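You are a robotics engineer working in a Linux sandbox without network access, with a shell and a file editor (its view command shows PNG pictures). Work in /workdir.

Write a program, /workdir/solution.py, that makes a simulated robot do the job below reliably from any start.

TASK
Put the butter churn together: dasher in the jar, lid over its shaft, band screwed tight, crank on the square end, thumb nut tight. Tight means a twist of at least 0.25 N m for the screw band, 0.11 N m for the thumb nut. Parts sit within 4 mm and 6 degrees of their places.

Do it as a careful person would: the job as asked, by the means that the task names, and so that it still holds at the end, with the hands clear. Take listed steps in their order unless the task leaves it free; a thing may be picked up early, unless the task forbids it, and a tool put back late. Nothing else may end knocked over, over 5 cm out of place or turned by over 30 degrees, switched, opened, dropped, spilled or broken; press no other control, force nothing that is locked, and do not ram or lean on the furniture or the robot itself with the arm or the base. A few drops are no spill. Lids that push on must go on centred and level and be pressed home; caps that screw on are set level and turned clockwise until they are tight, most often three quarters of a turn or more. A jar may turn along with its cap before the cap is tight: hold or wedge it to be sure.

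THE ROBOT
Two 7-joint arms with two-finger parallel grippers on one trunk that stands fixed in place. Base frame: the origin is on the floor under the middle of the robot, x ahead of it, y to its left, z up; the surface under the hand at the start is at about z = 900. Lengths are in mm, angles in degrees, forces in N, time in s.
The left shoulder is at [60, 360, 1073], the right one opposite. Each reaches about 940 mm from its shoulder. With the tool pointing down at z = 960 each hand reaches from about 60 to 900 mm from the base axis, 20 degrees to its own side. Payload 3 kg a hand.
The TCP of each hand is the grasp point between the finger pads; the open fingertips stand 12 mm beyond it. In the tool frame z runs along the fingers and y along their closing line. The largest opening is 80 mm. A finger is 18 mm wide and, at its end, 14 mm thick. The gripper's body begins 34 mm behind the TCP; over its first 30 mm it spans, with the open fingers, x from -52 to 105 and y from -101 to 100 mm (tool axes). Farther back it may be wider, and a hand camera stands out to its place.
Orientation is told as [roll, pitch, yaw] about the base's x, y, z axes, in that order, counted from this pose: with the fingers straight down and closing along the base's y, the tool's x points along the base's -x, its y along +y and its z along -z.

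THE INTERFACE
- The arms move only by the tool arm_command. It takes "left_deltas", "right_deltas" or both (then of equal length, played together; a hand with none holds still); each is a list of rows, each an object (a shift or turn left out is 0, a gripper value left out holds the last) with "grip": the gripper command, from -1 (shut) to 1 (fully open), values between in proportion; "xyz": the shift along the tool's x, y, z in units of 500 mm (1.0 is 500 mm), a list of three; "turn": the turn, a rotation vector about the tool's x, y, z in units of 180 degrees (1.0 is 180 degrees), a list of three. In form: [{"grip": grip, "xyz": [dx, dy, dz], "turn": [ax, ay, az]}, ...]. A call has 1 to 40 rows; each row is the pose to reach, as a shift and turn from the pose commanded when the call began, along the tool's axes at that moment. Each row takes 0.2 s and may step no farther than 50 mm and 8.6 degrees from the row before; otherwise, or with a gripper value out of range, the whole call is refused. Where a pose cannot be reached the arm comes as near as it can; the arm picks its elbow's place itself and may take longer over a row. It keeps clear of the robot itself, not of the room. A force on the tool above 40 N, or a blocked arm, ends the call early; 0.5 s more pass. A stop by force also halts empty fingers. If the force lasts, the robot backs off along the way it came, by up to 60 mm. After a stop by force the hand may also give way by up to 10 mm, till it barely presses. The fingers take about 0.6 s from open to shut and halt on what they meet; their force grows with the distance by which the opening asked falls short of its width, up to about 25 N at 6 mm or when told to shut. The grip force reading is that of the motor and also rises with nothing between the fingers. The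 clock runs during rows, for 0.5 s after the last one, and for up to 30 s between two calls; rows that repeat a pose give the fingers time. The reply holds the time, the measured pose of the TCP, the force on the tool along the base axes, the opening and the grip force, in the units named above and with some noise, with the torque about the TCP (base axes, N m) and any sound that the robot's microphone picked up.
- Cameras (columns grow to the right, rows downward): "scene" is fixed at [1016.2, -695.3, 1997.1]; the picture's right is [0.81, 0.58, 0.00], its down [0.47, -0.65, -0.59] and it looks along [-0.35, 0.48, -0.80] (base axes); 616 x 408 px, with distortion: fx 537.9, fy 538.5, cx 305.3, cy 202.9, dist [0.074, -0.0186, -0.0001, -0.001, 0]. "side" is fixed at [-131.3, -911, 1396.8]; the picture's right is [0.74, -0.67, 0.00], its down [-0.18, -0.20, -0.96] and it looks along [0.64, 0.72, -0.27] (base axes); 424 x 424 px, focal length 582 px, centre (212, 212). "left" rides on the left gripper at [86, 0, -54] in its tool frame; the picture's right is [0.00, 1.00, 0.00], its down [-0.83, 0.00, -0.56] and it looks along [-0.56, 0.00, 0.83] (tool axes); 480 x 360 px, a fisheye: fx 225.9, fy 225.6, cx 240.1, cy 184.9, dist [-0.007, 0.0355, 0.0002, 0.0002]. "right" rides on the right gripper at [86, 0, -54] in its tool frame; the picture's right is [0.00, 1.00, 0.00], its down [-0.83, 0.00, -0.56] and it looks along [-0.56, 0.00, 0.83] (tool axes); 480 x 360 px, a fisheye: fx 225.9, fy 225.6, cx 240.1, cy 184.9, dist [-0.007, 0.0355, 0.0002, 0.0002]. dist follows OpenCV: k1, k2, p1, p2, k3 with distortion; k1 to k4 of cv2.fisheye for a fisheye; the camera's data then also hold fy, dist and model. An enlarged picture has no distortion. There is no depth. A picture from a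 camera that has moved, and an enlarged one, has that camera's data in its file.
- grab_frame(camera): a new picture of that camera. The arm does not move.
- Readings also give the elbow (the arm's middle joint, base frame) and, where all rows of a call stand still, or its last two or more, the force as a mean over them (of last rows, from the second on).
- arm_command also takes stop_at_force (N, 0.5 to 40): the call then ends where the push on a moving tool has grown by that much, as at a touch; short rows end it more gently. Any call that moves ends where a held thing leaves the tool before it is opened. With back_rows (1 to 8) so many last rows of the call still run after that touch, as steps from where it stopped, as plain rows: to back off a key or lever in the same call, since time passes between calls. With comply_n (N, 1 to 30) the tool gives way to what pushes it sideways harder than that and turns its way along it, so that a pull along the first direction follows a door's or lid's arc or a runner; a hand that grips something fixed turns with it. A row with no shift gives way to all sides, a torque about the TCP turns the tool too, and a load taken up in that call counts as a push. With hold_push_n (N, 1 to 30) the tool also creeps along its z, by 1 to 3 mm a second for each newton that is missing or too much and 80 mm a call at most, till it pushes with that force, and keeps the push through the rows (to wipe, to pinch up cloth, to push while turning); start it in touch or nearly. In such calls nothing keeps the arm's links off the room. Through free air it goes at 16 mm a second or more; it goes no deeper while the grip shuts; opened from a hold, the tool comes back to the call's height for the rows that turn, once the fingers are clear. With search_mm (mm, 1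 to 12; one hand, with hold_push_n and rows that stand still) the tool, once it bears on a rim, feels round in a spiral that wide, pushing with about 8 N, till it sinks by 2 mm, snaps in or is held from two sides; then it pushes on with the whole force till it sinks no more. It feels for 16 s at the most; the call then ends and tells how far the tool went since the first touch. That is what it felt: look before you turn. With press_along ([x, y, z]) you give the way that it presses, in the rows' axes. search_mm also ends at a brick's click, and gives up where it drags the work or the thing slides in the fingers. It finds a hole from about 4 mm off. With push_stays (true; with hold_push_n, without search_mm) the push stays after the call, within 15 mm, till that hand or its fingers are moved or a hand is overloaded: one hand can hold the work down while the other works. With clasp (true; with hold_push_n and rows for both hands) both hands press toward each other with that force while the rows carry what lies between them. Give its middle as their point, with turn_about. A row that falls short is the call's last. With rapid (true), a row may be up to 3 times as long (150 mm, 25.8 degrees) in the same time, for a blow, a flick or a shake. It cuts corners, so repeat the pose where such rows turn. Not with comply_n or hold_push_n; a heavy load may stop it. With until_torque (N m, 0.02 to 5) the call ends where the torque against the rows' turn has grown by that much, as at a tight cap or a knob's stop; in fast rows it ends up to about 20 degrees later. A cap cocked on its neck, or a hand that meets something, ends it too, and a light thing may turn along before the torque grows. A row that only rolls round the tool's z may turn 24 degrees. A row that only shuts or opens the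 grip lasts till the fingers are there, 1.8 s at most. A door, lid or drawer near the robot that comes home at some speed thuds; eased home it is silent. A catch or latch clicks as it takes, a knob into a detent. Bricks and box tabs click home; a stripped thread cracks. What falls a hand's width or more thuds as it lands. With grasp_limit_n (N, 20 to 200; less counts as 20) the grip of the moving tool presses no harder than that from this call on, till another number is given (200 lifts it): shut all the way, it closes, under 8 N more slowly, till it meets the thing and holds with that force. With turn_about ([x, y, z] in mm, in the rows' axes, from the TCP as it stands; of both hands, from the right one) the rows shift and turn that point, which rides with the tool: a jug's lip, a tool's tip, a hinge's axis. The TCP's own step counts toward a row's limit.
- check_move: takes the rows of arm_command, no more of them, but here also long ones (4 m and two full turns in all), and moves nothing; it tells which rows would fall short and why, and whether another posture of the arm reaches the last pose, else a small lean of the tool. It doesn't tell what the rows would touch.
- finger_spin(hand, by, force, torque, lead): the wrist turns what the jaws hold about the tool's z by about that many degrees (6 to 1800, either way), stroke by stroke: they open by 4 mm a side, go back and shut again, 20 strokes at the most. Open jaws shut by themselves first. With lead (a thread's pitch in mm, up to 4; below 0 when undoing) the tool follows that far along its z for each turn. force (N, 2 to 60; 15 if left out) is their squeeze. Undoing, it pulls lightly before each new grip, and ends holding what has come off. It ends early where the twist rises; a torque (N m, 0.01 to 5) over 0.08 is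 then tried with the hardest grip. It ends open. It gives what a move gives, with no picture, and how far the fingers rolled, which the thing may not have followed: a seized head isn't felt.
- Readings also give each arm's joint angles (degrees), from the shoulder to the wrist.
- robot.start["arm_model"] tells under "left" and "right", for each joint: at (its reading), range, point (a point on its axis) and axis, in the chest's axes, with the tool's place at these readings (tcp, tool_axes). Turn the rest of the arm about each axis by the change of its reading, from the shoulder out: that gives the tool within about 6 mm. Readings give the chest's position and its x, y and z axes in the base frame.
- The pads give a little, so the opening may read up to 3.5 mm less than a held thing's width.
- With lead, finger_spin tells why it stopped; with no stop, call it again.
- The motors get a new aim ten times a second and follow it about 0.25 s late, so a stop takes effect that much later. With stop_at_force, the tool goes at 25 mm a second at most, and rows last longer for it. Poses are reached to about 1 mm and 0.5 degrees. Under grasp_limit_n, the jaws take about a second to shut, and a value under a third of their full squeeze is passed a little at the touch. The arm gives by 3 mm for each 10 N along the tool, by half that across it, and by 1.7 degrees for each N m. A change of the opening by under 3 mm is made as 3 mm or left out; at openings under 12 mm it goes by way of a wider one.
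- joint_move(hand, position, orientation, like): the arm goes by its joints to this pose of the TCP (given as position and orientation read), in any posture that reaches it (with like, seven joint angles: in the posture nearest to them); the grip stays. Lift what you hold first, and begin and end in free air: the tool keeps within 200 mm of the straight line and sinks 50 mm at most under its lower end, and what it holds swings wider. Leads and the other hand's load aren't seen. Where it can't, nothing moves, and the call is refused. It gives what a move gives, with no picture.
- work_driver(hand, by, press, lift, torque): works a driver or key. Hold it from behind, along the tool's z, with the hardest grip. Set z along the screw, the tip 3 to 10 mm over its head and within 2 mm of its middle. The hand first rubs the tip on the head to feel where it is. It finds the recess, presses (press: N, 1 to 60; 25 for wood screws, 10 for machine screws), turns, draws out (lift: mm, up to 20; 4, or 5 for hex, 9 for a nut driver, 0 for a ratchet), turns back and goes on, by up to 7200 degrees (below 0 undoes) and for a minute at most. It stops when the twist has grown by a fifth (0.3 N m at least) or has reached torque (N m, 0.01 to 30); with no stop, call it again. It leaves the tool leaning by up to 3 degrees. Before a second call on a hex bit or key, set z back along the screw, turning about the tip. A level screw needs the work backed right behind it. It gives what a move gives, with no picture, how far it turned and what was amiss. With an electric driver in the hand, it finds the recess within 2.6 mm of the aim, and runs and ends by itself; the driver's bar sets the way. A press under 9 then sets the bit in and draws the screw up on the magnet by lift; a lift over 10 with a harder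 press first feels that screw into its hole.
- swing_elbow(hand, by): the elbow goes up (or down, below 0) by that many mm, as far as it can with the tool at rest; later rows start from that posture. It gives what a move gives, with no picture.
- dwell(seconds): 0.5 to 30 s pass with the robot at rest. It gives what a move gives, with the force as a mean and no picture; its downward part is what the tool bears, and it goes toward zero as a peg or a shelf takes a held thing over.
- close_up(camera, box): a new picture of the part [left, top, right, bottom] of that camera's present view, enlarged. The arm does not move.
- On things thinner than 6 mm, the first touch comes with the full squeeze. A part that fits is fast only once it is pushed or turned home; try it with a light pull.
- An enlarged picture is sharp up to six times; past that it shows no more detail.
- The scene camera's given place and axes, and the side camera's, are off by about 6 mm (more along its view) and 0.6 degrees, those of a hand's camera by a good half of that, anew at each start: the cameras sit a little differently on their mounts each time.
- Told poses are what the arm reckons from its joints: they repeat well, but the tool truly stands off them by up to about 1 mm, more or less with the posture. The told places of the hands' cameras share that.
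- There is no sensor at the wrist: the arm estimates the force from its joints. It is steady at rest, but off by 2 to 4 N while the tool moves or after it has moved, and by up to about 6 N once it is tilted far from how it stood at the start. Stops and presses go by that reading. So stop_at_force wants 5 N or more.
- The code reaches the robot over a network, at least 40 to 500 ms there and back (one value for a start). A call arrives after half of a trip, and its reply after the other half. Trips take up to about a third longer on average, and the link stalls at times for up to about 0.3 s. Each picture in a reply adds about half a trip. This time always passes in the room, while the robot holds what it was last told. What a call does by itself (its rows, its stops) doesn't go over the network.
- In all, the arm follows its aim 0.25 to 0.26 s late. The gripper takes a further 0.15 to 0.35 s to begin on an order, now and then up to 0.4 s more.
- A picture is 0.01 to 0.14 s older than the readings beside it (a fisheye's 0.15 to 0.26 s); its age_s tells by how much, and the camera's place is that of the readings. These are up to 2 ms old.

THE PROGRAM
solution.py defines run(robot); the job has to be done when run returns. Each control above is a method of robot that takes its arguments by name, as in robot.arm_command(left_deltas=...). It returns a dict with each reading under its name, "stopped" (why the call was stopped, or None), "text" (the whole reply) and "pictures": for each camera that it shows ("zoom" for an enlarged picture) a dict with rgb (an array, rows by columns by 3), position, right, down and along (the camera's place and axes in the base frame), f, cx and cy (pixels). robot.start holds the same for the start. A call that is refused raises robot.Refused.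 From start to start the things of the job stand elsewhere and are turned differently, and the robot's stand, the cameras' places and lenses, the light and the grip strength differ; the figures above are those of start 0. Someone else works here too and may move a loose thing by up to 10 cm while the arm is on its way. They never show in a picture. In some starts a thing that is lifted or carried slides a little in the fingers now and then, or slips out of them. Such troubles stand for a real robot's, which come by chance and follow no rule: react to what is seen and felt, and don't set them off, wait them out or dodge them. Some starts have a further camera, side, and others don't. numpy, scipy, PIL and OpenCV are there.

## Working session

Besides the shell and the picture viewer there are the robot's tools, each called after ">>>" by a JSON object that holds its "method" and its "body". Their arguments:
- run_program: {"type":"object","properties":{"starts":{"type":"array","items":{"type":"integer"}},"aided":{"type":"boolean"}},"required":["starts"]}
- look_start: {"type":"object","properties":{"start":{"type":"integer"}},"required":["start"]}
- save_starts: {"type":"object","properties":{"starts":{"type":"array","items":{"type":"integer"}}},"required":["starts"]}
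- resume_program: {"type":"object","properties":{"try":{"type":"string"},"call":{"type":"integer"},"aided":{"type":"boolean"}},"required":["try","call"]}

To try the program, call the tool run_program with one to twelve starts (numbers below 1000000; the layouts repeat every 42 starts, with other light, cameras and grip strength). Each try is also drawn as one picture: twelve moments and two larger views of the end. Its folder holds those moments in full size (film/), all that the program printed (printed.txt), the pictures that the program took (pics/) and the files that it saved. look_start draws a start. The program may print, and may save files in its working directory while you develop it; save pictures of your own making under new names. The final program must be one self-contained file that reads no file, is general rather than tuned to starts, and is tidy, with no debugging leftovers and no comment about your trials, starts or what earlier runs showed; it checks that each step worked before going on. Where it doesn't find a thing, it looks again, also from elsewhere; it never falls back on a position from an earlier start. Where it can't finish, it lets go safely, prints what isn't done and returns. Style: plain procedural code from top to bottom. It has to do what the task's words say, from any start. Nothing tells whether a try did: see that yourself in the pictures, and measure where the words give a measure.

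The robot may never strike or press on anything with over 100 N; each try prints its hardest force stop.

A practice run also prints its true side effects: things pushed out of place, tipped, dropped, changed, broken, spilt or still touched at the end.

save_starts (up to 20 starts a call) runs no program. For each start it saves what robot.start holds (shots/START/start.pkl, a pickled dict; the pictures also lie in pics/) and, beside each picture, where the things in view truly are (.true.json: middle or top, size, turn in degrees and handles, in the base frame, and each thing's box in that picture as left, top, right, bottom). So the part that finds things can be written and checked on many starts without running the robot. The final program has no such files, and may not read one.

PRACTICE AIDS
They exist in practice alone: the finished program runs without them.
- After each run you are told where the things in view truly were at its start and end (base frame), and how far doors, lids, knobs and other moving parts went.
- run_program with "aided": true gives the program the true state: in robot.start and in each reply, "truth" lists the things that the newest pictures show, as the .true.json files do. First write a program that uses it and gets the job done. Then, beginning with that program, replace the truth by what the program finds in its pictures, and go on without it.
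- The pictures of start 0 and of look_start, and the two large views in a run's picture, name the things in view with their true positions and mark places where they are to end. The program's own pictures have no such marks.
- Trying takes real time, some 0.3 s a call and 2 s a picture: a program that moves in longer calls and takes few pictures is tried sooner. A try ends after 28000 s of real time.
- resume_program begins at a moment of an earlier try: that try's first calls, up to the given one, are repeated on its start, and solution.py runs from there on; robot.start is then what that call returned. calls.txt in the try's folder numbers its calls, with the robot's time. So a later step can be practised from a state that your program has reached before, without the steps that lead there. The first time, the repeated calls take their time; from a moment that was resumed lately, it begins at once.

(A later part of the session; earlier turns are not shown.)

View /workdir/v/a.png

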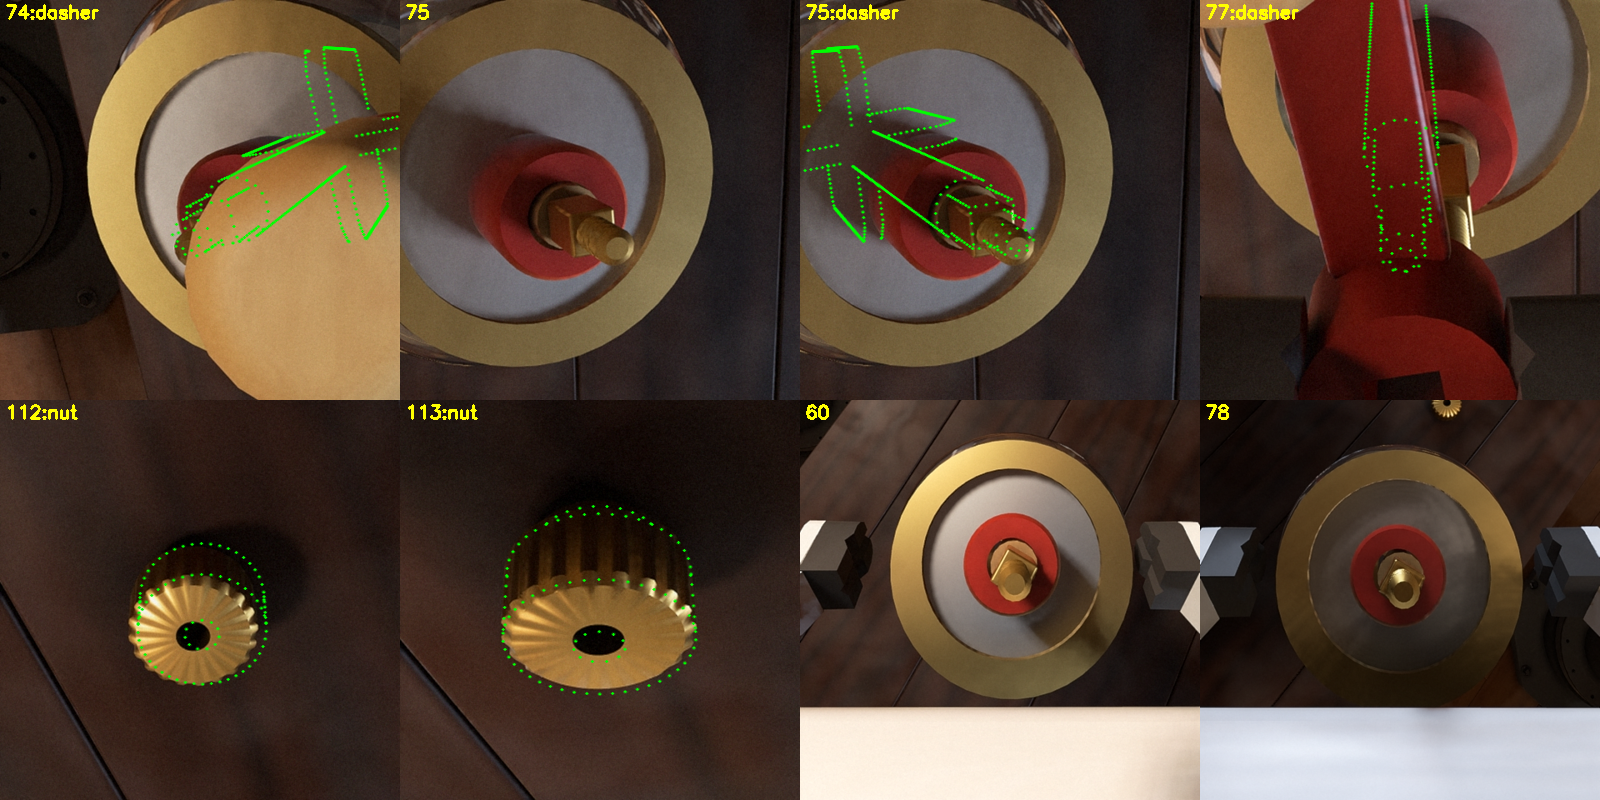

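```bash
cd /workdir/dev; wc -l *.py | tail -80; cat b.sh final.sh; cat head.py geo.py shapes.py
```

```text
    10 e21.py
    14 e22.py
    27 e23.py
    25 e24.py
    27 e25.py
    19 e26.py
    18 e27.py
    11 e28.py
    63 e3.py
    26 e30.py
    11 e31.py
    19 e4.py
    37 e5.py
    24 e6.py
    45 e7.py
    19 e8.py
    26 e9.py
    55 geo.py
     8 head.py
   608 job.py
   125 motion.py
   102 motion0.py
   337 plan.py
   184 plan0.py
     5 res.py
   156 scene.py
   147 shapes.py
    13 st.py
    17 sv.py
    17 t1.py
    27 t10.py
    70 t11.py
    72 t12.py
     4 t13.py
    22 t14.py
     5 t15.py
    24 t16.py
    16 t17.py
    19 t18.py
    27 t19.py
    18 t2.py
    20 t20.py
     6 t21.py
    14 t22.py
    22 t23.py
    18 t24.py
    15 t25.py
    10 t26.py
     9 t27.py
    27 t3.py
    20 t30.py
    18 t31.py
    11 t32.py
    22 t33.py
     6 t34.py
    10 t35.py
    16 t36.py
    11 t37.py
    15 t4.py
     9 t40.py
    18 t41.py
    16 t42.py
    12 t43.py
     9 t44.py
    33 t45.py
     9 t46.py
    12 t47.py
    13 t48.py
    14 t49.py
    12 t5.py
    26 t50.py
    16 t51.py
    26 t6.py
    20 t7.py
     6 t8.py
    10 t9.py
    42 t_cal.py
   145 vision.py
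    46 xp.py
  3794 total
#!/bin/bash
cd /workdir/dev; cat head.py geo.py shapes.py vision.py arm.py motion.py scene.py plan.py job.py dev.py $1 > ../solution.py; python3 -m py_compile ../solution.py; python3 -m pyflakes ../solution.py 2>/dev/null
#!/bin/bash
cd /workdir/dev; cat head.py geo.py shapes.py vision.py arm.py motion.py scene.py plan.py job.py | grep -v '# dev$' > ../solution.py; python3 -m py_compile ../solution.py; python3 -m pyflakes ../solution.py; rm -rf ../__pycache__; wc -l ../solution.py
import cv2
import numpy as np
from scipy import ndimage
from scipy.spatial import cKDTree
from scipy.spatial.transform import Rotation

HANDS = ('left', 'right')
STATE = {}

# ---------------------------------------------------------------- poses

DOWN = np.diag([-1.0, 1.0, -1.0])


def pose(p=(0, 0, 0), R=None):
    T = np.eye(4)
    T[:3, 3] = p
    if R is not None:
        T[:3, :3] = R
    return T


def spin(axis, degrees):
    return Rotation.from_euler(axis, degrees, degrees=True).as_matrix()


def inv(T):
    return pose(-T[:3, :3].T @ T[:3, 3], T[:3, :3].T)


def apply(T, points):
    return np.asarray(points, float) @ T[:3, :3].T + T[:3, 3]


def nudged(T, d):
    """T shifted by d[:3] mm and turned about its own origin by d[3:] degrees (outer axes)."""
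    return pose(T[:3, 3] + d[:3], Rotation.from_rotvec(d[3:6], degrees=True).as_matrix() @ T[:3, :3])


def gap(A, B):
    """The nudge that takes A to B."""
    return np.r_[B[:3, 3] - A[:3, 3], Rotation.from_matrix(B[:3, :3] @ A[:3, :3].T).as_rotvec(degrees=True)]


def raised(T, dz):
    return pose(T[:3, 3] + [0, 0, dz], T[:3, :3])


def tilt_of(T):
    return np.degrees(np.arccos(np.clip(T[2, 2], -1, 1)))


def yaw_of(T):
    return np.degrees(np.arctan2(T[1, 0], T[0, 0]))


def wrapped(degrees, near=0.0, period=360):
    """The angle that differs from degrees by whole periods and lies nearest to near."""
    return (degrees - near + period / 2) % period - period / 2 + near


def unit(v):
    return v / np.maximum(np.linalg.norm(v, axis=-1, keepdims=True), 1e-9)


# ---------------------------------------------------------------- shapes of the parts
# A shape is a list of pieces in the part's own frame (z up its axis, origin at its foot):
#   ('round', x, y, radius, z0, z1, edges)       a solid cylinder; edges from top, bottom and sides
#   ('block', x, y, half_x, half_y, z0, z1, edges)  a solid box
#   ('ring', x, y, radius, z) and ('line', corners)  lines that hide nothing


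def square(half, z):
    return ('line', [(half, half, z), (-half, half, z), (-half, -half, z), (half, -half, z), (half, half, z)])


def paddle(along_x):
    """Two opposite blades of the dasher."""
    rim = [(6, 0), (22.8, 0), (25.3, 2.5), (25.3, 65), (19.8, 70.7), (6, 70.7)]
    lines = [('line', [(s * a, b, z) if along_x else (b, s * a, z) for a, z in rim]) for s in (1, -1) for b in (2.45, -2.45)]
    return lines + [('block', 0, 0) + ((25.2, 2.4) if along_x else (2.4, 25.2)) + (0, 65, '')]


TIP = [('round', 0, 0, 2.54, 186.2, 196.1, 'ts'), ('ring', 0, 0, 1.5, 197.5), ('block', 0, 0, 3.07, 3.07, 172.5, 186.2, 'ts')]
SHAPES = {
    'jar': [('ring', 0, 0, 28.2, 150), ('ring', 0, 0, 30.3, 150), ('ring', 0, 0, 45.7, 115), ('round', 0, 0, 47, 10, 106, 's')],
    'dasher': TIP + [('round', 0, 0, 5.05, 70.7, 172.2, 'ts')] + paddle(True) + paddle(False),
    'lid': [('round', 0, 0, 30.8, 4.4, 6.4, 't'), ('round', 0, 0, 27, 0, 4.4, ''), ('round', 0, 0, 10.92, 6.4, 31.2, 'bs'), ('ring', 0, 0, 10.1, 32), ('ring', 0, 0, 5.45, 32)],
    'band': [('round', 0, 0, 33.7, 2, 16.3, 'ts'), ('ring', 0, 0, 24.95, 16.3), ('round', 0, 0, 34.3, 0.2, 1.5, 'b')],
    'crank': [('round', 0, 0, 10.0, 0, 14.2, 'tbs'), square(3.42, 14.2), ('block', 28, 0, 20, 6.3, 0, 5.1, ''),
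              ('line', [(11, 6.3, 5.1), (45, 6.3, 5.1)]), ('line', [(11, -6.3, 5.1), (45, -6.3, 5.1)]), ('round', 56, 0, 8.5, 12, 39, 'ts')],
    'nut': [('round', 0, 0, 10.6, 3.9, 13.1, 'tbs'), ('ring', 0, 0, 2.83, 14), ('ring', 0, 0, 2.83, 0), ('round', 0, 0, 7.63, 0, 3.8, 'b')],
}


def raised_shape(shape, dz):
    pieces = []
    for kind, *d in shape:
        if kind == 'line':
            pieces.append((kind, [(x, y, z + dz) for x, y, z in d[0]]))
        else:
            pieces.append((kind, *d[:3], d[3] + dz) if kind == 'ring' else (kind, *d[:-3], d[-3] + dz, d[-2] + dz, d[-1]))
    return pieces


def outline(shape, eye, step):
    """Points along the edges of a shape as they are seen from eye, with their directions and their piece's number."""
    points, ways, pieces = [], [], []

    def add(p, t, k):
        points.append(p), ways.append(t), pieces.append(np.full(len(p), k))

    def line(a, b, k):
        a, b = np.array(a, float), np.array(b, float)
        n = max(2, int(np.linalg.norm(b - a) / step))
        add(a + (np.arange(n)[:, None] + 0.5) / n * (b - a), np.tile(unit(b - a), (n, 1)), k)

    def ring(x, y, r, z, k):
        a = np.linspace(0, 2 * np.pi, max(8, int(2 * np.pi * r / step)), endpoint=False)
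        add(np.c_[x + r * np.cos(a), y + r * np.sin(a), 0 * a + z], np.c_[-np.sin(a), np.cos(a), 0 * a], k)

    for k, (kind, *d) in enumerate(shape):
        if kind == 'ring':
            ring(*d, k)
        elif kind == 'line':
            for a, b in zip(d[0], d[0][1:]):
                line(a, b, k)
        elif kind == 'round':
            x, y, r, z0, z1, edges = d
            for z in [z1] * ('t' in edges) + [z0] * ('b' in edges):
                ring(x, y, r, z, k + (0.1 if z == z1 else 0.2))
            far = np.hypot(eye[0] - x, eye[1] - y)
            if 's' in edges and far > 1.2 * r:
                for s in (1, -1):
                    a = np.arctan2(eye[1] - y, eye[0] - x) + s * np.arccos(r / far)
                    ends = [(x + r * np.cos(a), y + r * np.sin(a), z) for z in (z0, z1)[::s]]
                    line(*ends, k + 0.3)
        else:
            x, y, hx, hy, z0, z1, edges = d
            corners = [(x + hx, y + hy), (x - hx, y + hy), (x - hx, y - hy), (x + hx, y - hy)]
            for a, b in zip(corners, corners[1:] + corners[:1]):
                for z in [z1] * ('t' in edges) + [z0] * ('b' in edges):
                    line(a + (z,), b + (z,), k + (0.1 if z == z1 else 0.2))
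                if 's' in edges:
                    line(a + (z0,), a + (z1,), k + 0.3)
    return np.vstack(points), np.vstack(ways), np.concatenate(pieces)


def hidden(points, eye, shape, grow=-0.15):
    """Which points lie behind a solid piece of the shape."""
    ray = eye - points
    ray = np.where(abs(ray) < 1e-9, 1e-9, ray)
    out = np.zeros(len(points), bool)
    for kind, *d in shape:
        if kind == 'round':
            x, y, r, z0, z1, _ = d
            t = np.sort(np.c_[z0 - grow - points[:, 2], z1 + grow - points[:, 2]] / ray[:, 2:], 1)
            lo, hi = np.maximum(t[:, 0], 0), np.minimum(t[:, 1], 1)
            p = points[:, :2] - (x, y)
            t = np.clip(-(p * ray[:, :2]).sum(1) / (ray[:, :2] ** 2).sum(1), lo, hi)
            out |= (lo < hi) & (np.linalg.norm(p + t[:, None] * ray[:, :2], axis=1) < r + grow)
        elif kind == 'block':
            x, y, hx, hy, z0, z1, _ = d
            a = (np.array([x - hx, y - hy, z0]) - grow - points) / ray
            b = (np.array([x + hx, y + hy, z1]) + grow - points) / ray
            out |= np.maximum(np.minimum(a, b).max(1), 0) < np.minimum(np.maximum(a, b).min(1), 1)
    return out


def gripper_shape(width):
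    """What of the gripper stands in its own camera's view, in the tool frame."""
    shape = [('block', 0, 0, 26, 101, -100, -35, '')]
    for s in (1, -1):
        shape += [('block', 0, s * (width / 2 + 7), 9, 7, -9, 12, ''), ('block', 0, s * (width / 2 + 13), 10, 10, -22, -4, ''),
                  ('block', 0, s * (width / 2 + 17), 11, 11, -36, -20, '')]
    return shape


def finger_edges(width):
    """The edges of the fingers and of the palm that the hand's camera sees, in the tool frame."""
    edges = [((9, 1, 9.1), (9, 12.5, 9.1)), ((9, 9.28, 7), (9, 9.28, -5)), ((9, 14.34, 6), (9, 14.34, -5)),
             ((9, 1.5, -6), (9, 7, -6)), ((-8.87, 1, -6), (-8.87, 7, -6)), ((8, 8.11, -6), (-7.9, 8.11, -6)),
             ((9, 16.75, -8), (9, 26.43, -23)), ((9, 9.08, -8), (9, 17.77, -22)), ((-8.87, 8.67, -8), (-8.87, 12.98, -16))]
    palm = ('line', [(16.2, -45, -35.18), (16.2, 45, -35.18)])
    return [palm] + [('line', [(x, s * (width / 2 + y), z) for x, y, z in edge]) for s in (1, -1) for edge in edges]


BODY = [('block', 0, 0, 20, 102, -80, -34, ''), ('block', 0, 0, 31, 102, -112, -80, ''), ('block', -41, 0, 11, 16, -80, -45, ''),
        ('block', 85, 0, 11, 18, -82, -48, ''), ('block', 103, 0, 7, 18, -82, -60, ''), ('block', 52, 0, 24, 14, -100, -62, '')]
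WRIST = [('block', 0, 60, 25, 32, -152, -112, ''), ('round', 0, 0, 45, -260, -112, '')]


def surface(shape, step=12.0):
    """Points all over the solid pieces and the rings of a shape."""
    points = []
    for kind, *d in shape:
        if kind != 'line':
            x, y, half_x, half_y, z0, z1 = {'block': d[:6], 'round': d[:3] + d[2:5], 'ring': d[:3] + d[2:4] + d[3:4]}[kind]
            half = np.array([half_x, half_y, (z1 - z0) / 2])
            cube = np.stack(np.meshgrid(*(np.linspace(-1, 1, int(2 * h / step) + 2) for h in half)), -1).reshape(-1, 3)
            cube = cube[abs(cube).max(1) == 1]
            if kind != 'block':
                cube[:, :2] = unit(cube[:, :2]) * abs(cube[:, :2]).max(1, keepdims=True)
            points.append(cube * half + [x, y, (z0 + z1) / 2])
    return np.vstack(points)


def hand_points(opening=None):
    """Points on the hand in the tool frame; without an opening, the fingers are left out."""
    return np.vstack([surface(BODY + (gripper_shape(opening)[1:] if opening else []), 14), surface(WRIST, 28)])
```

```bash
cd /workdir/dev; cat vision.py arm.py
```

```text
# ---------------------------------------------------------------- fitting shapes to pictures


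def make_view(picture, T, blockers=()):
    """A picture with its camera's pose and the shapes that hide parts of it."""
    return {'T': T, 'f': np.array([picture['f'], picture.get('fy', picture['f'])]),
            'c': np.array([picture['cx'], picture['cy']]) - 0.5, 'model': picture.get('model'), 'dist': picture.get('dist'),
            'rgb': picture['rgb'], 'tone': np.log(picture['rgb'].astype(np.float32) + 40), 'blockers': list(blockers), 'slopes': {}}


def bent(angle, k):
    return angle * np.polyval(np.r_[k[::-1], 1], angle * angle)


def project(view, points):
    q = apply(inv(view['T']), points)
    if view['model'] == 'fisheye':
        r = np.hypot(q[..., :1], q[..., 1:2]) + 1e-9
        flat = q[..., :2] / r * bent(np.arctan2(r, q[..., 2:]), view['dist'])
    else:
        flat = q[..., :2] / np.maximum(q[..., 2:], 1.0)
    return flat * view['f'] + view['c']


def in_picture(view, uv, border=3):
    h, w = view['rgb'].shape[:2]
    inside = (uv[..., 0] > border) & (uv[..., 0] < w - border) & (uv[..., 1] > border) & (uv[..., 1] < h - border)
    if view['model'] == 'fisheye':
        inside &= np.linalg.norm(uv - view['c'], axis=-1) < 0.5 * w
    return inside


def unblocked(view, points):
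    clear = np.ones(len(points), bool)
    for shape, T in view['blockers']:
        clear &= ~hidden(apply(inv(T), points), apply(inv(T), view['T'][:3, 3]), shape, 0.8)
    return clear


def sample(image, uv):
    flat = uv.reshape(-1, 2).astype(np.float32)
    padded = np.zeros((-(-len(flat) // 1024) * 1024, 2), np.float32)
    padded[:len(flat)] = flat
    out = cv2.remap(image, padded.reshape(-1, 1024, 2), None, cv2.INTER_LINEAR, borderMode=cv2.BORDER_REPLICATE)
    return out.reshape((-1,) + image.shape[2:])[:len(flat)].reshape(uv.shape[:-1] + image.shape[2:])


def pixels_per_mm(view, point):
    return np.linalg.norm(project(view, point + view['T'][:3, 0]) - project(view, point))


def visible_edges(view, shape, T, step):
    """The edge points of a shape at T that the view shows: in the shape's frame, with their normals in the picture."""
    eye = apply(inv(T), view['T'][:3, 3])
    points, ways, pieces = outline(shape, eye, step)
    uv = project(view, apply(T, points))
    along = project(view, apply(T, points + 0.1 * ways)) - uv
    keep = ~hidden(points, eye, shape) & unblocked(view, apply(T, points)) & in_picture(view, uv)
    return points[keep], unit(along[keep]) @ [[0, -1], [1, 0]], pieces[keep]


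def edge_strength(view, uv, normals, blur):
    """How clearly an edge with these normals passes through the pixels uv, from 0 to 1."""
    blur = round(max(blur, 0.7), 1)
    if blur not in view['slopes']:
        soft = cv2.GaussianBlur(view['tone'], (0, 0), blur)
        gx, gy = (cv2.Sobel(soft, cv2.CV_32F, dx, 1 - dx, scale=blur / 8) for dx in (1, 0))
        view['slopes'][blur] = np.dstack([(gx * gx).sum(2), (gx * gy).sum(2), (gy * gy).sum(2)])
    xx, xy, yy = np.moveaxis(sample(view['slopes'][blur], uv), -1, 0)
    nx, ny = normals[..., 0], normals[..., 1]
    across = xx * nx * nx + 2 * xy * nx * ny + yy * ny * ny
    return np.maximum(across - 2 * (xx + yy - across), 0) / (xx + yy + 0.06 ** 2) * in_picture(view, uv)


def search(views, shape, poses, shifts, grain):
    """The best of the poses, each shifted by each of shifts, with its score."""
    best = (None, -1.0)
    for T in np.reshape(poses, (-1, 4, 4)):
        total, count = np.zeros(len(shifts)), 1e-9
        for view in views:
            points, normals, _ = visible_edges(view, shape, T, 1.5 * grain)
            if len(points):
                uv = project(view, apply(T, points) + shifts[:, None])
                total += edge_strength(view, uv, normals, 0.6 * grain * pixels_per_mm(view, apply(T, points.mean(0)))).sum(1)
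                count += len(points)
        if total.max() / count > best[1]:
            best = (nudged(T, np.r_[shifts[total.argmax()], 0, 0, 0]), total.max() / count)
    return best


def grid(reach, grain):
    """Shifts on a lattice that reaches so far along x, y and z."""
    axes = [np.arange(-int(r / grain), int(r / grain) + 1) * grain for r in reach]
    return np.stack(np.meshgrid(*axes), -1).reshape(-1, 3).astype(float)


def nearest_edges(view, uv, normals, window):
    """How far along its normal the picture's edge lies from each point (pixels), and how clear it is."""
    steps = np.arange(-2 * (int(window) + 4), 2 * (int(window) + 4) + 1) / 2
    beside = normals @ [[0, 1], [-1, 0]]
    strip = uv[:, None, None] + normals[:, None, None] * steps[:, None, None] + beside[:, None, None] * np.arange(-2, 3)[:, None]
    profile = sample(view['tone'], strip).mean(2)
    slope = np.linalg.norm(ndimage.gaussian_filter1d(profile, 2.0, axis=1, order=1, mode='nearest'), axis=2) * 2
    peak = np.zeros(slope.shape, bool)
    peak[:, 1:-1] = (slope[:, 1:-1] >= slope[:, :-2]) & (slope[:, 1:-1] > slope[:, 2:]) & (abs(steps[1:-1]) <= window)
    k = np.clip((peak * np.sqrt(slope) * np.exp(-(steps / window) ** 2)).argmax(1), 1, len(steps) - 2)
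    a, b, c = (slope[np.arange(len(k)), k + j] for j in (-1, 0, 1))
    found = peak[np.arange(len(k)), k]
    offset = steps[k] + 0.25 * np.clip((a - c) / np.minimum(a - 2 * b + c, -1e-9), -1, 1)
    return offset, found * b ** 2 / (b ** 2 + 0.04 ** 2)


def fit(views, shape, T, doubt, reach=2.0, prior=None, step=1.0, axes=np.eye(3)):
    """Move a shape from T until its edges lie on the pictures' edges.

    doubt gives the standard deviations (mm, degrees) by which it may be off prior, along and about axes. Returns the
    pose and the share of its visible edges that the pictures bear out.
    """
    prior = T if prior is None else prior
    stiff = np.kron(np.eye(2), axes) @ np.diag(1 / np.maximum(doubt, 1e-3) ** 2) @ np.kron(np.eye(2), axes).T
    support = 0.0
    for window in np.geomspace(reach, 0.3, 8):
        rows, misses, weights, borne = [], [], [], []
        for view in views:
            points, normals, _ = visible_edges(view, shape, T, step)
            if len(points) < 5:
                continue
            scale = pixels_per_mm(view, apply(T, points.mean(0)))
            uv = project(view, apply(T, points))
            span = max(window * scale, 2.5)
            offset, clear = nearest_edges(view, uv, normals, span)
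            moved = [project(view, apply(nudged(T, 0.01 * e), points)) - uv for e in np.eye(6)]
            rows.append(np.stack([(m * normals).sum(1) for m in moved], 1) * 100 / span)
            misses.append(offset / span), weights.append(clear), borne.append(clear * (abs(offset) < 0.7 * span))
        if not rows:
            return T, 0.0
        J, miss, weight = np.vstack(rows), np.concatenate(misses), np.concatenate(weights)
        d = np.zeros(6)
        for _ in range(4):
            w = weight / (1 + ((miss - J @ d) / 0.3) ** 2)
            d = np.linalg.solve(J.T @ (w[:, None] * J) + stiff, J.T @ (w * miss) + stiff @ gap(T, prior))
        T, support = nudged(T, d), np.concatenate(borne).mean()
    return T, support


# ---------------------------------------------------------------- the arms' geometry
# A stance is a tool pose written as x, y, z, yaw, lean, roll. With a positive lean the camera's side of the hand dips.


def pose_of(stances):
    stances = np.asarray(stances, float)
    T = np.zeros(stances.shape[:-1] + (4, 4))
    turn = Rotation.from_euler('ZYX', stances[..., 3:].reshape(-1, 3) * [1, -1, 1], degrees=True).as_matrix()
    T[..., :3, :3], T[..., :3, 3], T[..., 3, 3] = (turn @ DOWN).reshape(T[..., :3, :3].shape), stances[..., :3], 1
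    return T


def stance_of(hand, T, near=None):
    """The stance of a tool pose, with the yaw within half a turn of near, or else of the wrist's middle."""
    angles = Rotation.from_matrix((T[..., :3, :3] @ DOWN).reshape(-1, 3, 3)).as_euler('ZYX', degrees=True) * [1, -1, 1]
    stances = np.concatenate([T[..., :3, 3], angles.reshape(T.shape[:-2] + (3,))], -1)
    stances[..., 3] = wrapped(stances[..., 3], middle_yaw(hand, stances) if near is None else near)
    return stances


def middle_yaw(hand, points):
    """The yaw from which the wrist can turn about as far to either side."""
    return bearing(hand, points) + (45 if hand == 'right' else -45)


def shoulder(hand):
    return apply(STATE['chest'], STATE['arms'][hand]['point'][0])


def bearing(hand, points):
    way = np.asarray(points)[..., :2] - shoulder(hand)[:2]
    return np.degrees(np.arctan2(way[..., 1], way[..., 0]))


def links(hand, q):
    """For rows of joint angles: the tool's axes and place, and a point on each joint with its axis."""
    arm = STATE['arms'][hand]
    R, p = np.tile(STATE['chest'][:3, :3], (len(q), 1, 1)), STATE['chest'][:3, 3]
    points, axes = [], []
    for axis, point, angle in zip(unit(np.array(arm['axis'])), np.array(arm['point']), np.radians(q - arm['at']).T):
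        points.append(R @ point + p), axes.append(R @ axis)
        R = R @ Rotation.from_rotvec(angle[:, None] * axis).as_matrix()
        p = points[-1] - R @ point
    return R @ np.array(arm['tool_axes']).T, R @ arm['tcp'] + p, np.stack(points, 1), np.stack(axes, 1)


def follow(hand, q, routes):
    """Play routes of stances through from the joint angles q, as the arm would.

    Returns the joint angles at each stance and the ease up to there: the least distance in degrees from a joint's end,
    from the stretched arm and from a swinging shoulder. It is negative where the arm would fall short.
    """
    low, high = np.array(STATE['arms'][hand]['range']).T + np.array([[0, 0, 0, 30, 0, 0, 0], [0] * 7])
    q = np.tile(q, (len(routes), 1)) if np.ndim(q) == 1 else np.array(q, float)
    ease, angles, eases = np.full(len(q), 99.0), [], []
    for a, b in zip(routes.swapaxes(0, 1), routes.swapaxes(0, 1)[1:]):
        count = int((abs(b - a) / [30, 30, 30, 9, 6, 6]).max()) + 1
        for share in np.r_[np.arange(1, count + 1) / count, 1]:
            T = pose_of(a + share * (b - a))
            R, p, points, axes = links(hand, q)
            miss = np.c_[(T[:, :3, 3] - p) / 1000, Rotation.from_matrix(T[:, :3, :3] @ R.swapaxes(1, 2)).as_rotvec()]
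            J = np.concatenate([np.cross(axes, p[:, None] - points) / 1000, axes], 2)
            step = np.degrees(J @ np.linalg.solve(J.swapaxes(1, 2) @ J + 1e-5 * np.eye(6), miss[..., None]))[..., 0]
            q = q + np.clip(step, -40, 40)
            ease = np.minimum(ease, np.minimum(np.minimum(q - low, high - q).min(1), 2 * (30 - abs(step).max(1))))
        angles.append(q), eases.append(ease)
    return np.stack(angles, 1), np.stack(eases, 1)
```

```bash
cd /workdir/dev; cat motion.py scene.py
```

```text
# ---------------------------------------------------------------- moving and looking


def act(control, **arguments):
    reply = getattr(STATE['robot'], control)(**arguments)
    if 'left_position' in reply:
        STATE['read'] = reply
    heard(reply)  # dev
    return reply


def reading(hand, what):
    return np.array(STATE['read'][hand + '_' + what], float)


def tool(hand):
    return pose(reading(hand, 'position'), spin('xyz', reading(hand, 'orientation')) @ DOWN)


def commanded(hand):
    return STATE['aims'].setdefault(hand, (tool(hand), 0))[0]


def send(paths, opening=None, **options):
    """One call that takes each hand through its tool poses. Keeps track of the commanded poses, from which rows count."""
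    deltas = {}
    for hand, poses in paths.items():
        steps = [gap(np.eye(4), inv(commanded(hand)) @ T) for T in poses]
        grip = {} if opening is None else {'grip': float(np.clip(opening / 40 - 1, -1, 1))}
        deltas[hand + '_deltas'] = [dict(grip, xyz=(d[:3] / 500).tolist(), turn=(d[3:] / 180).tolist()) for d in steps]
    reply = act('arm_command', **deltas, **options)
    arrived = not reply['stopped']
    for hand, poses in paths.items():
        STATE['yaws'][hand] = stance_of(hand, tool(hand), STATE['yaws'][hand])[3]
        miss, count = gap(poses[-1], tool(hand)), STATE['aims'].pop(hand)[1]
        there = np.linalg.norm(miss[:3]) < 2.5 and np.linalg.norm(miss[3:]) < 1.3
        if there and not reply['stopped'] and 'hold_push_n' not in options:
            STATE['aims'][hand] = (nudged(poses[-1], miss / (count + 1)), min(count + 1, 6))
        arrived &= there or 'out of reach' not in reply['text']
    return arrived


def rows_through(hand, targets, step):
    """The stances of the rows that lead from the commanded pose through the targets.

    A target is a stance, whose yaw tells which way round the hand turns, or a tool pose, which it reaches the short way.
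    """
    a, rows = stance_of(hand, commanded(hand), STATE['yaws'][hand]), []
    for target in targets if isinstance(targets, list) else [targets]:
        b = target if target.ndim == 1 else stance_of(hand, target, a[3])
        turn = np.hypot(b[3] - a[3], np.linalg.norm(b[4:] - a[4:])) + 0.7 * abs(b[5] - a[5])
        count = int(max(np.linalg.norm(b[:3] - a[:3]) / step, turn / 8.0)) + 1
        a, rows = b, rows + [a + (b - a) * k / count for k in range(1, count + 1)]
    return rows


def move_hands(targets, opening=None, step=45.0, rest=0, **options):
    """Take each hand through one or more targets in straight lines. Tells whether they got there."""
    rows = {hand: rows_through(hand, goals, step) for hand, goals in targets.items()}
    total = max(map(len, rows.values())) + rest
    rows = {hand: np.array(own + own[-1:] * (total - len(own))) for hand, own in rows.items()}
    done = 0
    while done < total:
        swing = np.max([abs(own[done:, 3:] - own[done, 3:]).sum(1) for own in rows.values()], 0)
        count = min(40, np.argmax(np.r_[swing, 999] > 165))
        if not send({hand: pose_of(own[done:done + count]) for hand, own in rows.items()}, opening, **options):
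            return False
        done += count
    return True


def move(hand, targets, opening=None, step=45.0, rest=0, **options):
    return move_hands({hand: targets}, opening, step, rest, **options)


def jaws(hand, opening, **options):
    """Drive the fingers to this opening and return the width they then have."""
    act('arm_command', **{hand + '_deltas': [{'grip': float(np.clip(opening / 40 - 1, -1, 1))}]}, **options)
    return float(reading(hand, 'grip_width'))


def turned(T, centre, degrees, rise=0.0):
    """T turned about the upright line through centre."""
    return pose(np.add(centre, [0, 0, rise]), spin('z', degrees)) @ pose(-np.asarray(centre)) @ T


def hand_view(hand, picture):
    return make_view(picture, tool(hand) @ STATE['cameras'][hand], [(gripper_shape(reading(hand, 'grip_width')), tool(hand))])


def zoom(hand, points, border=10.0):
    """An enlarged view of these points and so many mm around them from this hand's camera."""
    lens = dict(STATE['lenses'][hand], T=tool(hand) @ STATE['cameras'][hand])
    size = np.array(lens['rgb'].shape[1::-1])
    uv = np.clip(project(lens, points), 0, size)
    half = np.clip(np.ptp(uv, axis=0).max() / 2 + border * pixels_per_mm(lens, points.mean(0)), 40, 170)
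    middle = np.clip((uv.min(0) + uv.max(0)) / 2, half, size - half)
    box = np.r_[middle - half, middle + half].round().astype(int).tolist()
    return keep(hand_view(hand, act('close_up', camera=hand, box=box)['pictures']['zoom']), hand)  # dev
    return hand_view(hand, act('close_up', camera=hand, box=box)['pictures']['zoom'])


def calibrate(hand):
    """Find how the hand's camera sits on its mount, from where it sees the fingers."""
    view = dict(zoom(hand, apply(tool(hand), [[0, 0, -3]]), 46), T=STATE['cameras'][hand], blockers=[])
    shape = finger_edges(reading(hand, 'grip_width'))
    T = search([view], shape, np.eye(4), grid([9, 9, 9], 1), 1)[0]
    T, support = fit([view], shape, T, np.array([4, 4, 4, 0.3, 0.3, 0.3]), prior=np.eye(4), step=0.6)
    STATE['cameras'][hand] = inv(T) @ view['T']
    return support


def begin(robot):
    STATE.clear()
    STATE.update(robot=robot, read=robot.start, arms=robot.start['arm_model'], floor=901.0, held=None, fitted=[], tight=[], failed=[],
                 chest=pose(robot.start['chest position'], np.array(robot.start['chest axes']).T),
                 clutter=np.zeros((0, 3)), aims={}, yaws={}, trails={}, postures={}, parts={}, lenses={}, cameras={}, calibrated={})
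    for hand in HANDS:
        picture = robot.start['pictures'][hand]
        u, _, v = np.linalg.svd(np.array([picture['right'], picture['down'], picture['along']]).T)
        STATE['lenses'][hand] = make_view(picture, pose(picture['position'], u @ v))
        STATE['cameras'][hand] = inv(tool(hand)) @ STATE['lenses'][hand]['T']
        STATE['yaws'][hand] = stance_of(hand, tool(hand))[3]


# ---------------------------------------------------------------- the counter and what stands on it

CELL = 4.0
CORNER = np.array([320.0, -640.0])
CELLS = (200, 320)
LAYERS = 28

# What a part looks like from afar: rings of one colour, each as (colour, radius, height).
MARKS = {
    'jar': [('edge', 29.3, 150), ('edge', 46, 112), ('edge', 30, 141), ('bare', 62, 0)],
    'dasher': [('gold', 0, 20), ('gold', 0, 60), ('gold', 0, 112), ('gold', 0, 150), ('bare', 36, 150), ('bare', 50, 0)],
    'lid': [('red', 4, 20), ('pale', 23, 6), ('bare', 46, 0)],
    'band': [('gold', 30, 14), ('bare', 9, 0), ('bare', 52, 0)],
    'crank': [('red', 4, 6), ('bare', 26, 0)],
    'nut': [('gold', 4, 6), ('bare', 24, 0), ('bare', 12, 60)],
}


def cell_points(height, stride=1):
    x, y = np.meshgrid(*(c + CELL * np.arange(0, n, stride) for c, n in zip(CORNER, CELLS)), indexing='ij')
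    return np.stack([x, y, np.full(x.shape, STATE['floor'] + height)], -1)


def above(value, limit, width):
    return 0.5 + 0.5 * np.tanh((value - limit) / width)


def open_pixels(view):
    """Which pixels of a fisheye picture show the room, rather than the hand or what it holds."""
    h, w = view['rgb'].shape[:2]
    uv = np.stack(np.meshgrid(np.arange(1.0, w, 3), np.arange(1.0, h, 3)), -1).reshape(-1, 2)
    flat = (uv - view['c']) / view['f']
    angle = np.linspace(0, 1.5, 100)
    angle = np.interp(np.linalg.norm(flat, axis=1), bent(angle, view['dist']), angle)[:, None]
    clear = unblocked(view, apply(view['T'], 400 * np.c_[unit(flat) * np.sin(angle), np.cos(angle)])) & in_picture(view, uv)
    return cv2.resize(ndimage.minimum_filter(clear.reshape(h // 3, w // 3), 3).astype(np.float32), (w, h))


def colours(view):
    """For each pixel: whether it shows the room, and how much it is of the bare counter, of brass or wood, red, pale, on an edge."""
    if 'colours' not in view:
        shown, rgb = open_pixels(view), cv2.GaussianBlur(view['rgb'].astype(np.float32), (0, 0), 0.6)
        uv = project(view, cell_points(0, 3)[13:])
        ground = sample(rgb, uv[sample(shown, uv) > 0.5])
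        ground = np.median(ground[ground.sum(1) <= np.percentile(ground.sum(1), 50)], 0)
        r, g, b = np.moveaxis(np.log((rgb + 8) / (ground + 8)), 2, 0)
        gold, red = above(g - b, 0.08, 0.08) * above(g, 0.45, 0.25), above(r - g, 0.35, 0.15) * above(r, 0.45, 0.25)
        plain = (1 - gold) * (1 - red)
        maps = {'shown': 1, 'bare': plain * above(-g, -0.85, 0.2), 'gold': gold, 'red': red, 'pale': plain * above(g, 0.6, 0.4),
                'edge': above(ndimage.gaussian_gradient_magnitude(view['tone'].mean(2), 0.8), 0.035, 0.025)}
        maps['clear'] = ndimage.minimum_filter(maps['bare'], 3) > 0.75
        view['colours'] = {name: (shown * values).astype(np.float32) for name, values in maps.items()}
    return view['colours']


def colour_sums(views, names, points):
    """For each of these colours, its sum over the views at these points."""
    pixels = [project(view, points) for view in views]
    return [sum(sample(colours(view)[name], uv) for view, uv in zip(views, pixels)) for name in names]


def likely_places(views, name):
    """For each cell, how well the colours around it agree with this part standing there."""
    score = np.ones(CELLS)
    for colour, radius, height in MARKS[name]:
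        total, shown = colour_sums(views, (colour, 'shown'), cell_points(height))
        steps = np.arange(-int(radius / CELL) - 1, int(radius / CELL) + 2)
        ring = np.maximum(1 - abs(np.hypot(*np.meshgrid(steps, steps)) - radius / CELL), 0)
        score *= cv2.filter2D(total, -1, ring / ring.sum()) / (cv2.filter2D(shown, -1, ring / ring.sum()) + 0.3)
    return score


def on_map(cells, points):
    """The values that a map of the counter has under these points."""
    return sample(cells.astype(np.float32), ((points[..., :2] - CORNER) / CELL)[..., ::-1])


def inland(points):
    """How far these points are inside the counter's edge."""
    return on_map(CELL * ndimage.distance_transform_edt(STATE['counter']), points)


def map_counter(views):
    """Find where the counter is and what space over it is taken.

    Space is free where the bare counter is seen through it. The rest is taken where it hides counter that is known
    to be bare, or where it reaches all the way down.
    """
    bare, gold, red, shown = colour_sums(views, ('bare', 'gold', 'red', 'shown'), cell_points(0))
    patches = ndimage.label(ndimage.binary_opening(gold + red < 0.3 * shown - 0.4, iterations=4))[0]
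    counter = np.maximum.accumulate(patches == np.bincount(patches[patches > 0]).argmax(), 0)
    STATE['counter'] = cv2.morphologyEx(counter.astype(np.uint8), cv2.MORPH_CLOSE, np.ones((1, 45))) > 0
    bare = ndimage.binary_erosion((bare > 0.5 * shown + 0.5) & STATE['counter'])
    points = np.stack([cell_points(2 * CELL * (k + 1), 2) for k in range(LAYERS)], 2)
    clear, hiding, shown = np.zeros((3,) + points.shape[:-1])
    for view in views:
        eye, uv = view['T'][:3, 3], project(view, points)
        behind = eye + (points - eye) * (STATE['floor'] - eye[2]) / (points[..., 2:] - eye[2])
        clear += sample(colours(view)['clear'], uv)
        shown += sample(colours(view)['shown'], uv)
        hiding += (sample(colours(view)['shown'] - colours(view)['bare'], uv) > 0.6) * on_map(bare, behind)
    unseen = (clear < 0.7) & STATE['counter'][::2, ::2, None]
    lumps = ndimage.label(np.minimum.accumulate(unseen, 2) | (unseen & (hiding > 2.5)), np.ones((3, 3, 3)))[0]
    sure = (lumps > 0) & (np.bincount(lumps.ravel())[lumps] > 15)
    STATE['taken'] = ndimage.binary_dilation(sure, iterations=14, mask=(clear < 0.3 + 0.12 * shown) & ((shown > 7.5) | (hiding > 2.5)))


def find(views, name, shape, also=()):
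    """Where the views show this part standing, among the likeliest places and those given: its pose and its score."""
    likely = likely_places(views, name) * (inland(cell_points(0)) > 12.5)
    peaks = np.argsort(-(likely * (likely == ndimage.maximum_filter(likely, 9))).ravel())[:6]
    turns, along_arm = range(0, {'crank': 360, 'dasher': 90}.get(name, 1), 12), (0, 22, 44) if name == 'crank' else [0]
    guesses, found = [pose(R=spin('z', a)) @ pose([-x, 0, 0]) for a in turns for x in along_arm], []
    for place in list(cell_points(0).reshape(-1, 3)[peaks]) + list(also):
        near = [view for view in views if sample(colours(view)['shown'], project(view, place[None]))[0] > 0.5]
        near = sorted(near, key=lambda view: np.linalg.norm(view['T'][:3, 3] - place))[:6]
        T = search(near, shape, pose(place) @ np.array(guesses), grid([12, 12, 0], 3), 3)[0]
        found.append(search(near, shape, [T @ pose(R=spin('z', a)) for a in (-5, 0, 5)], grid([3, 3, 0], 1), 1))
    return max(found, key=lambda f: f[1] * (on_map(ndimage.maximum_filter(likely, 5), f[0][None, :3, 3])[0] + 0.01) ** 0.25)


def size_of(name):
    return np.ptp(surface(SHAPES[name]), axis=0).max()


def middle_of(name, T):
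    return apply(T, surface(SHAPES[name], 3)).mean(0)


def laid(name, R, place):
    """The pose with these axes in which a part rests on the counter with its middle over place."""
    points = surface(SHAPES[name], 3) @ R.T
    return pose(np.r_[place[:2] - points[:, :2].mean(0), STATE['floor'] - points[:, 2].min()], R)


def covered_places(views, known):
    """The middles of the patches where something covers the counter that is not among the known things."""
    points = cell_points(7)
    clear, shown = colour_sums(views, ('clear', 'shown'), points)
    covered = (clear < 0.7 + 0.1 * shown) & (shown > 3) & ndimage.binary_erosion(STATE['counter'], iterations=2)
    covered[covered] = known.query(points[covered], distance_upper_bound=22)[0] > 22
    patches, count = ndimage.label(covered, np.ones((3, 3)))
    return [points[patches == k].mean(0) for k in range(1, count + 1) if (patches == k).sum() > 8]


def clutter_around(parts):
    """The taken space that is not that of these parts, as points."""
    points = np.stack([cell_points(2 * CELL * (k + 1), 2) for k in range(LAYERS)], 2)
    own = cKDTree(np.vstack([apply(P, surface(SHAPES[name], 6)) for name, P in parts.items()]))
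    distance = np.zeros(STATE['taken'].shape)
    distance[STATE['taken']] = own.query(points[STATE['taken']])[0]
    lumps, count = ndimage.label(distance > 20, np.ones((3, 3, 3)))
    apart = np.r_[0, ndimage.maximum(distance, lumps, np.arange(1, count + 1))] > 60
    return points[apart[lumps]]
```

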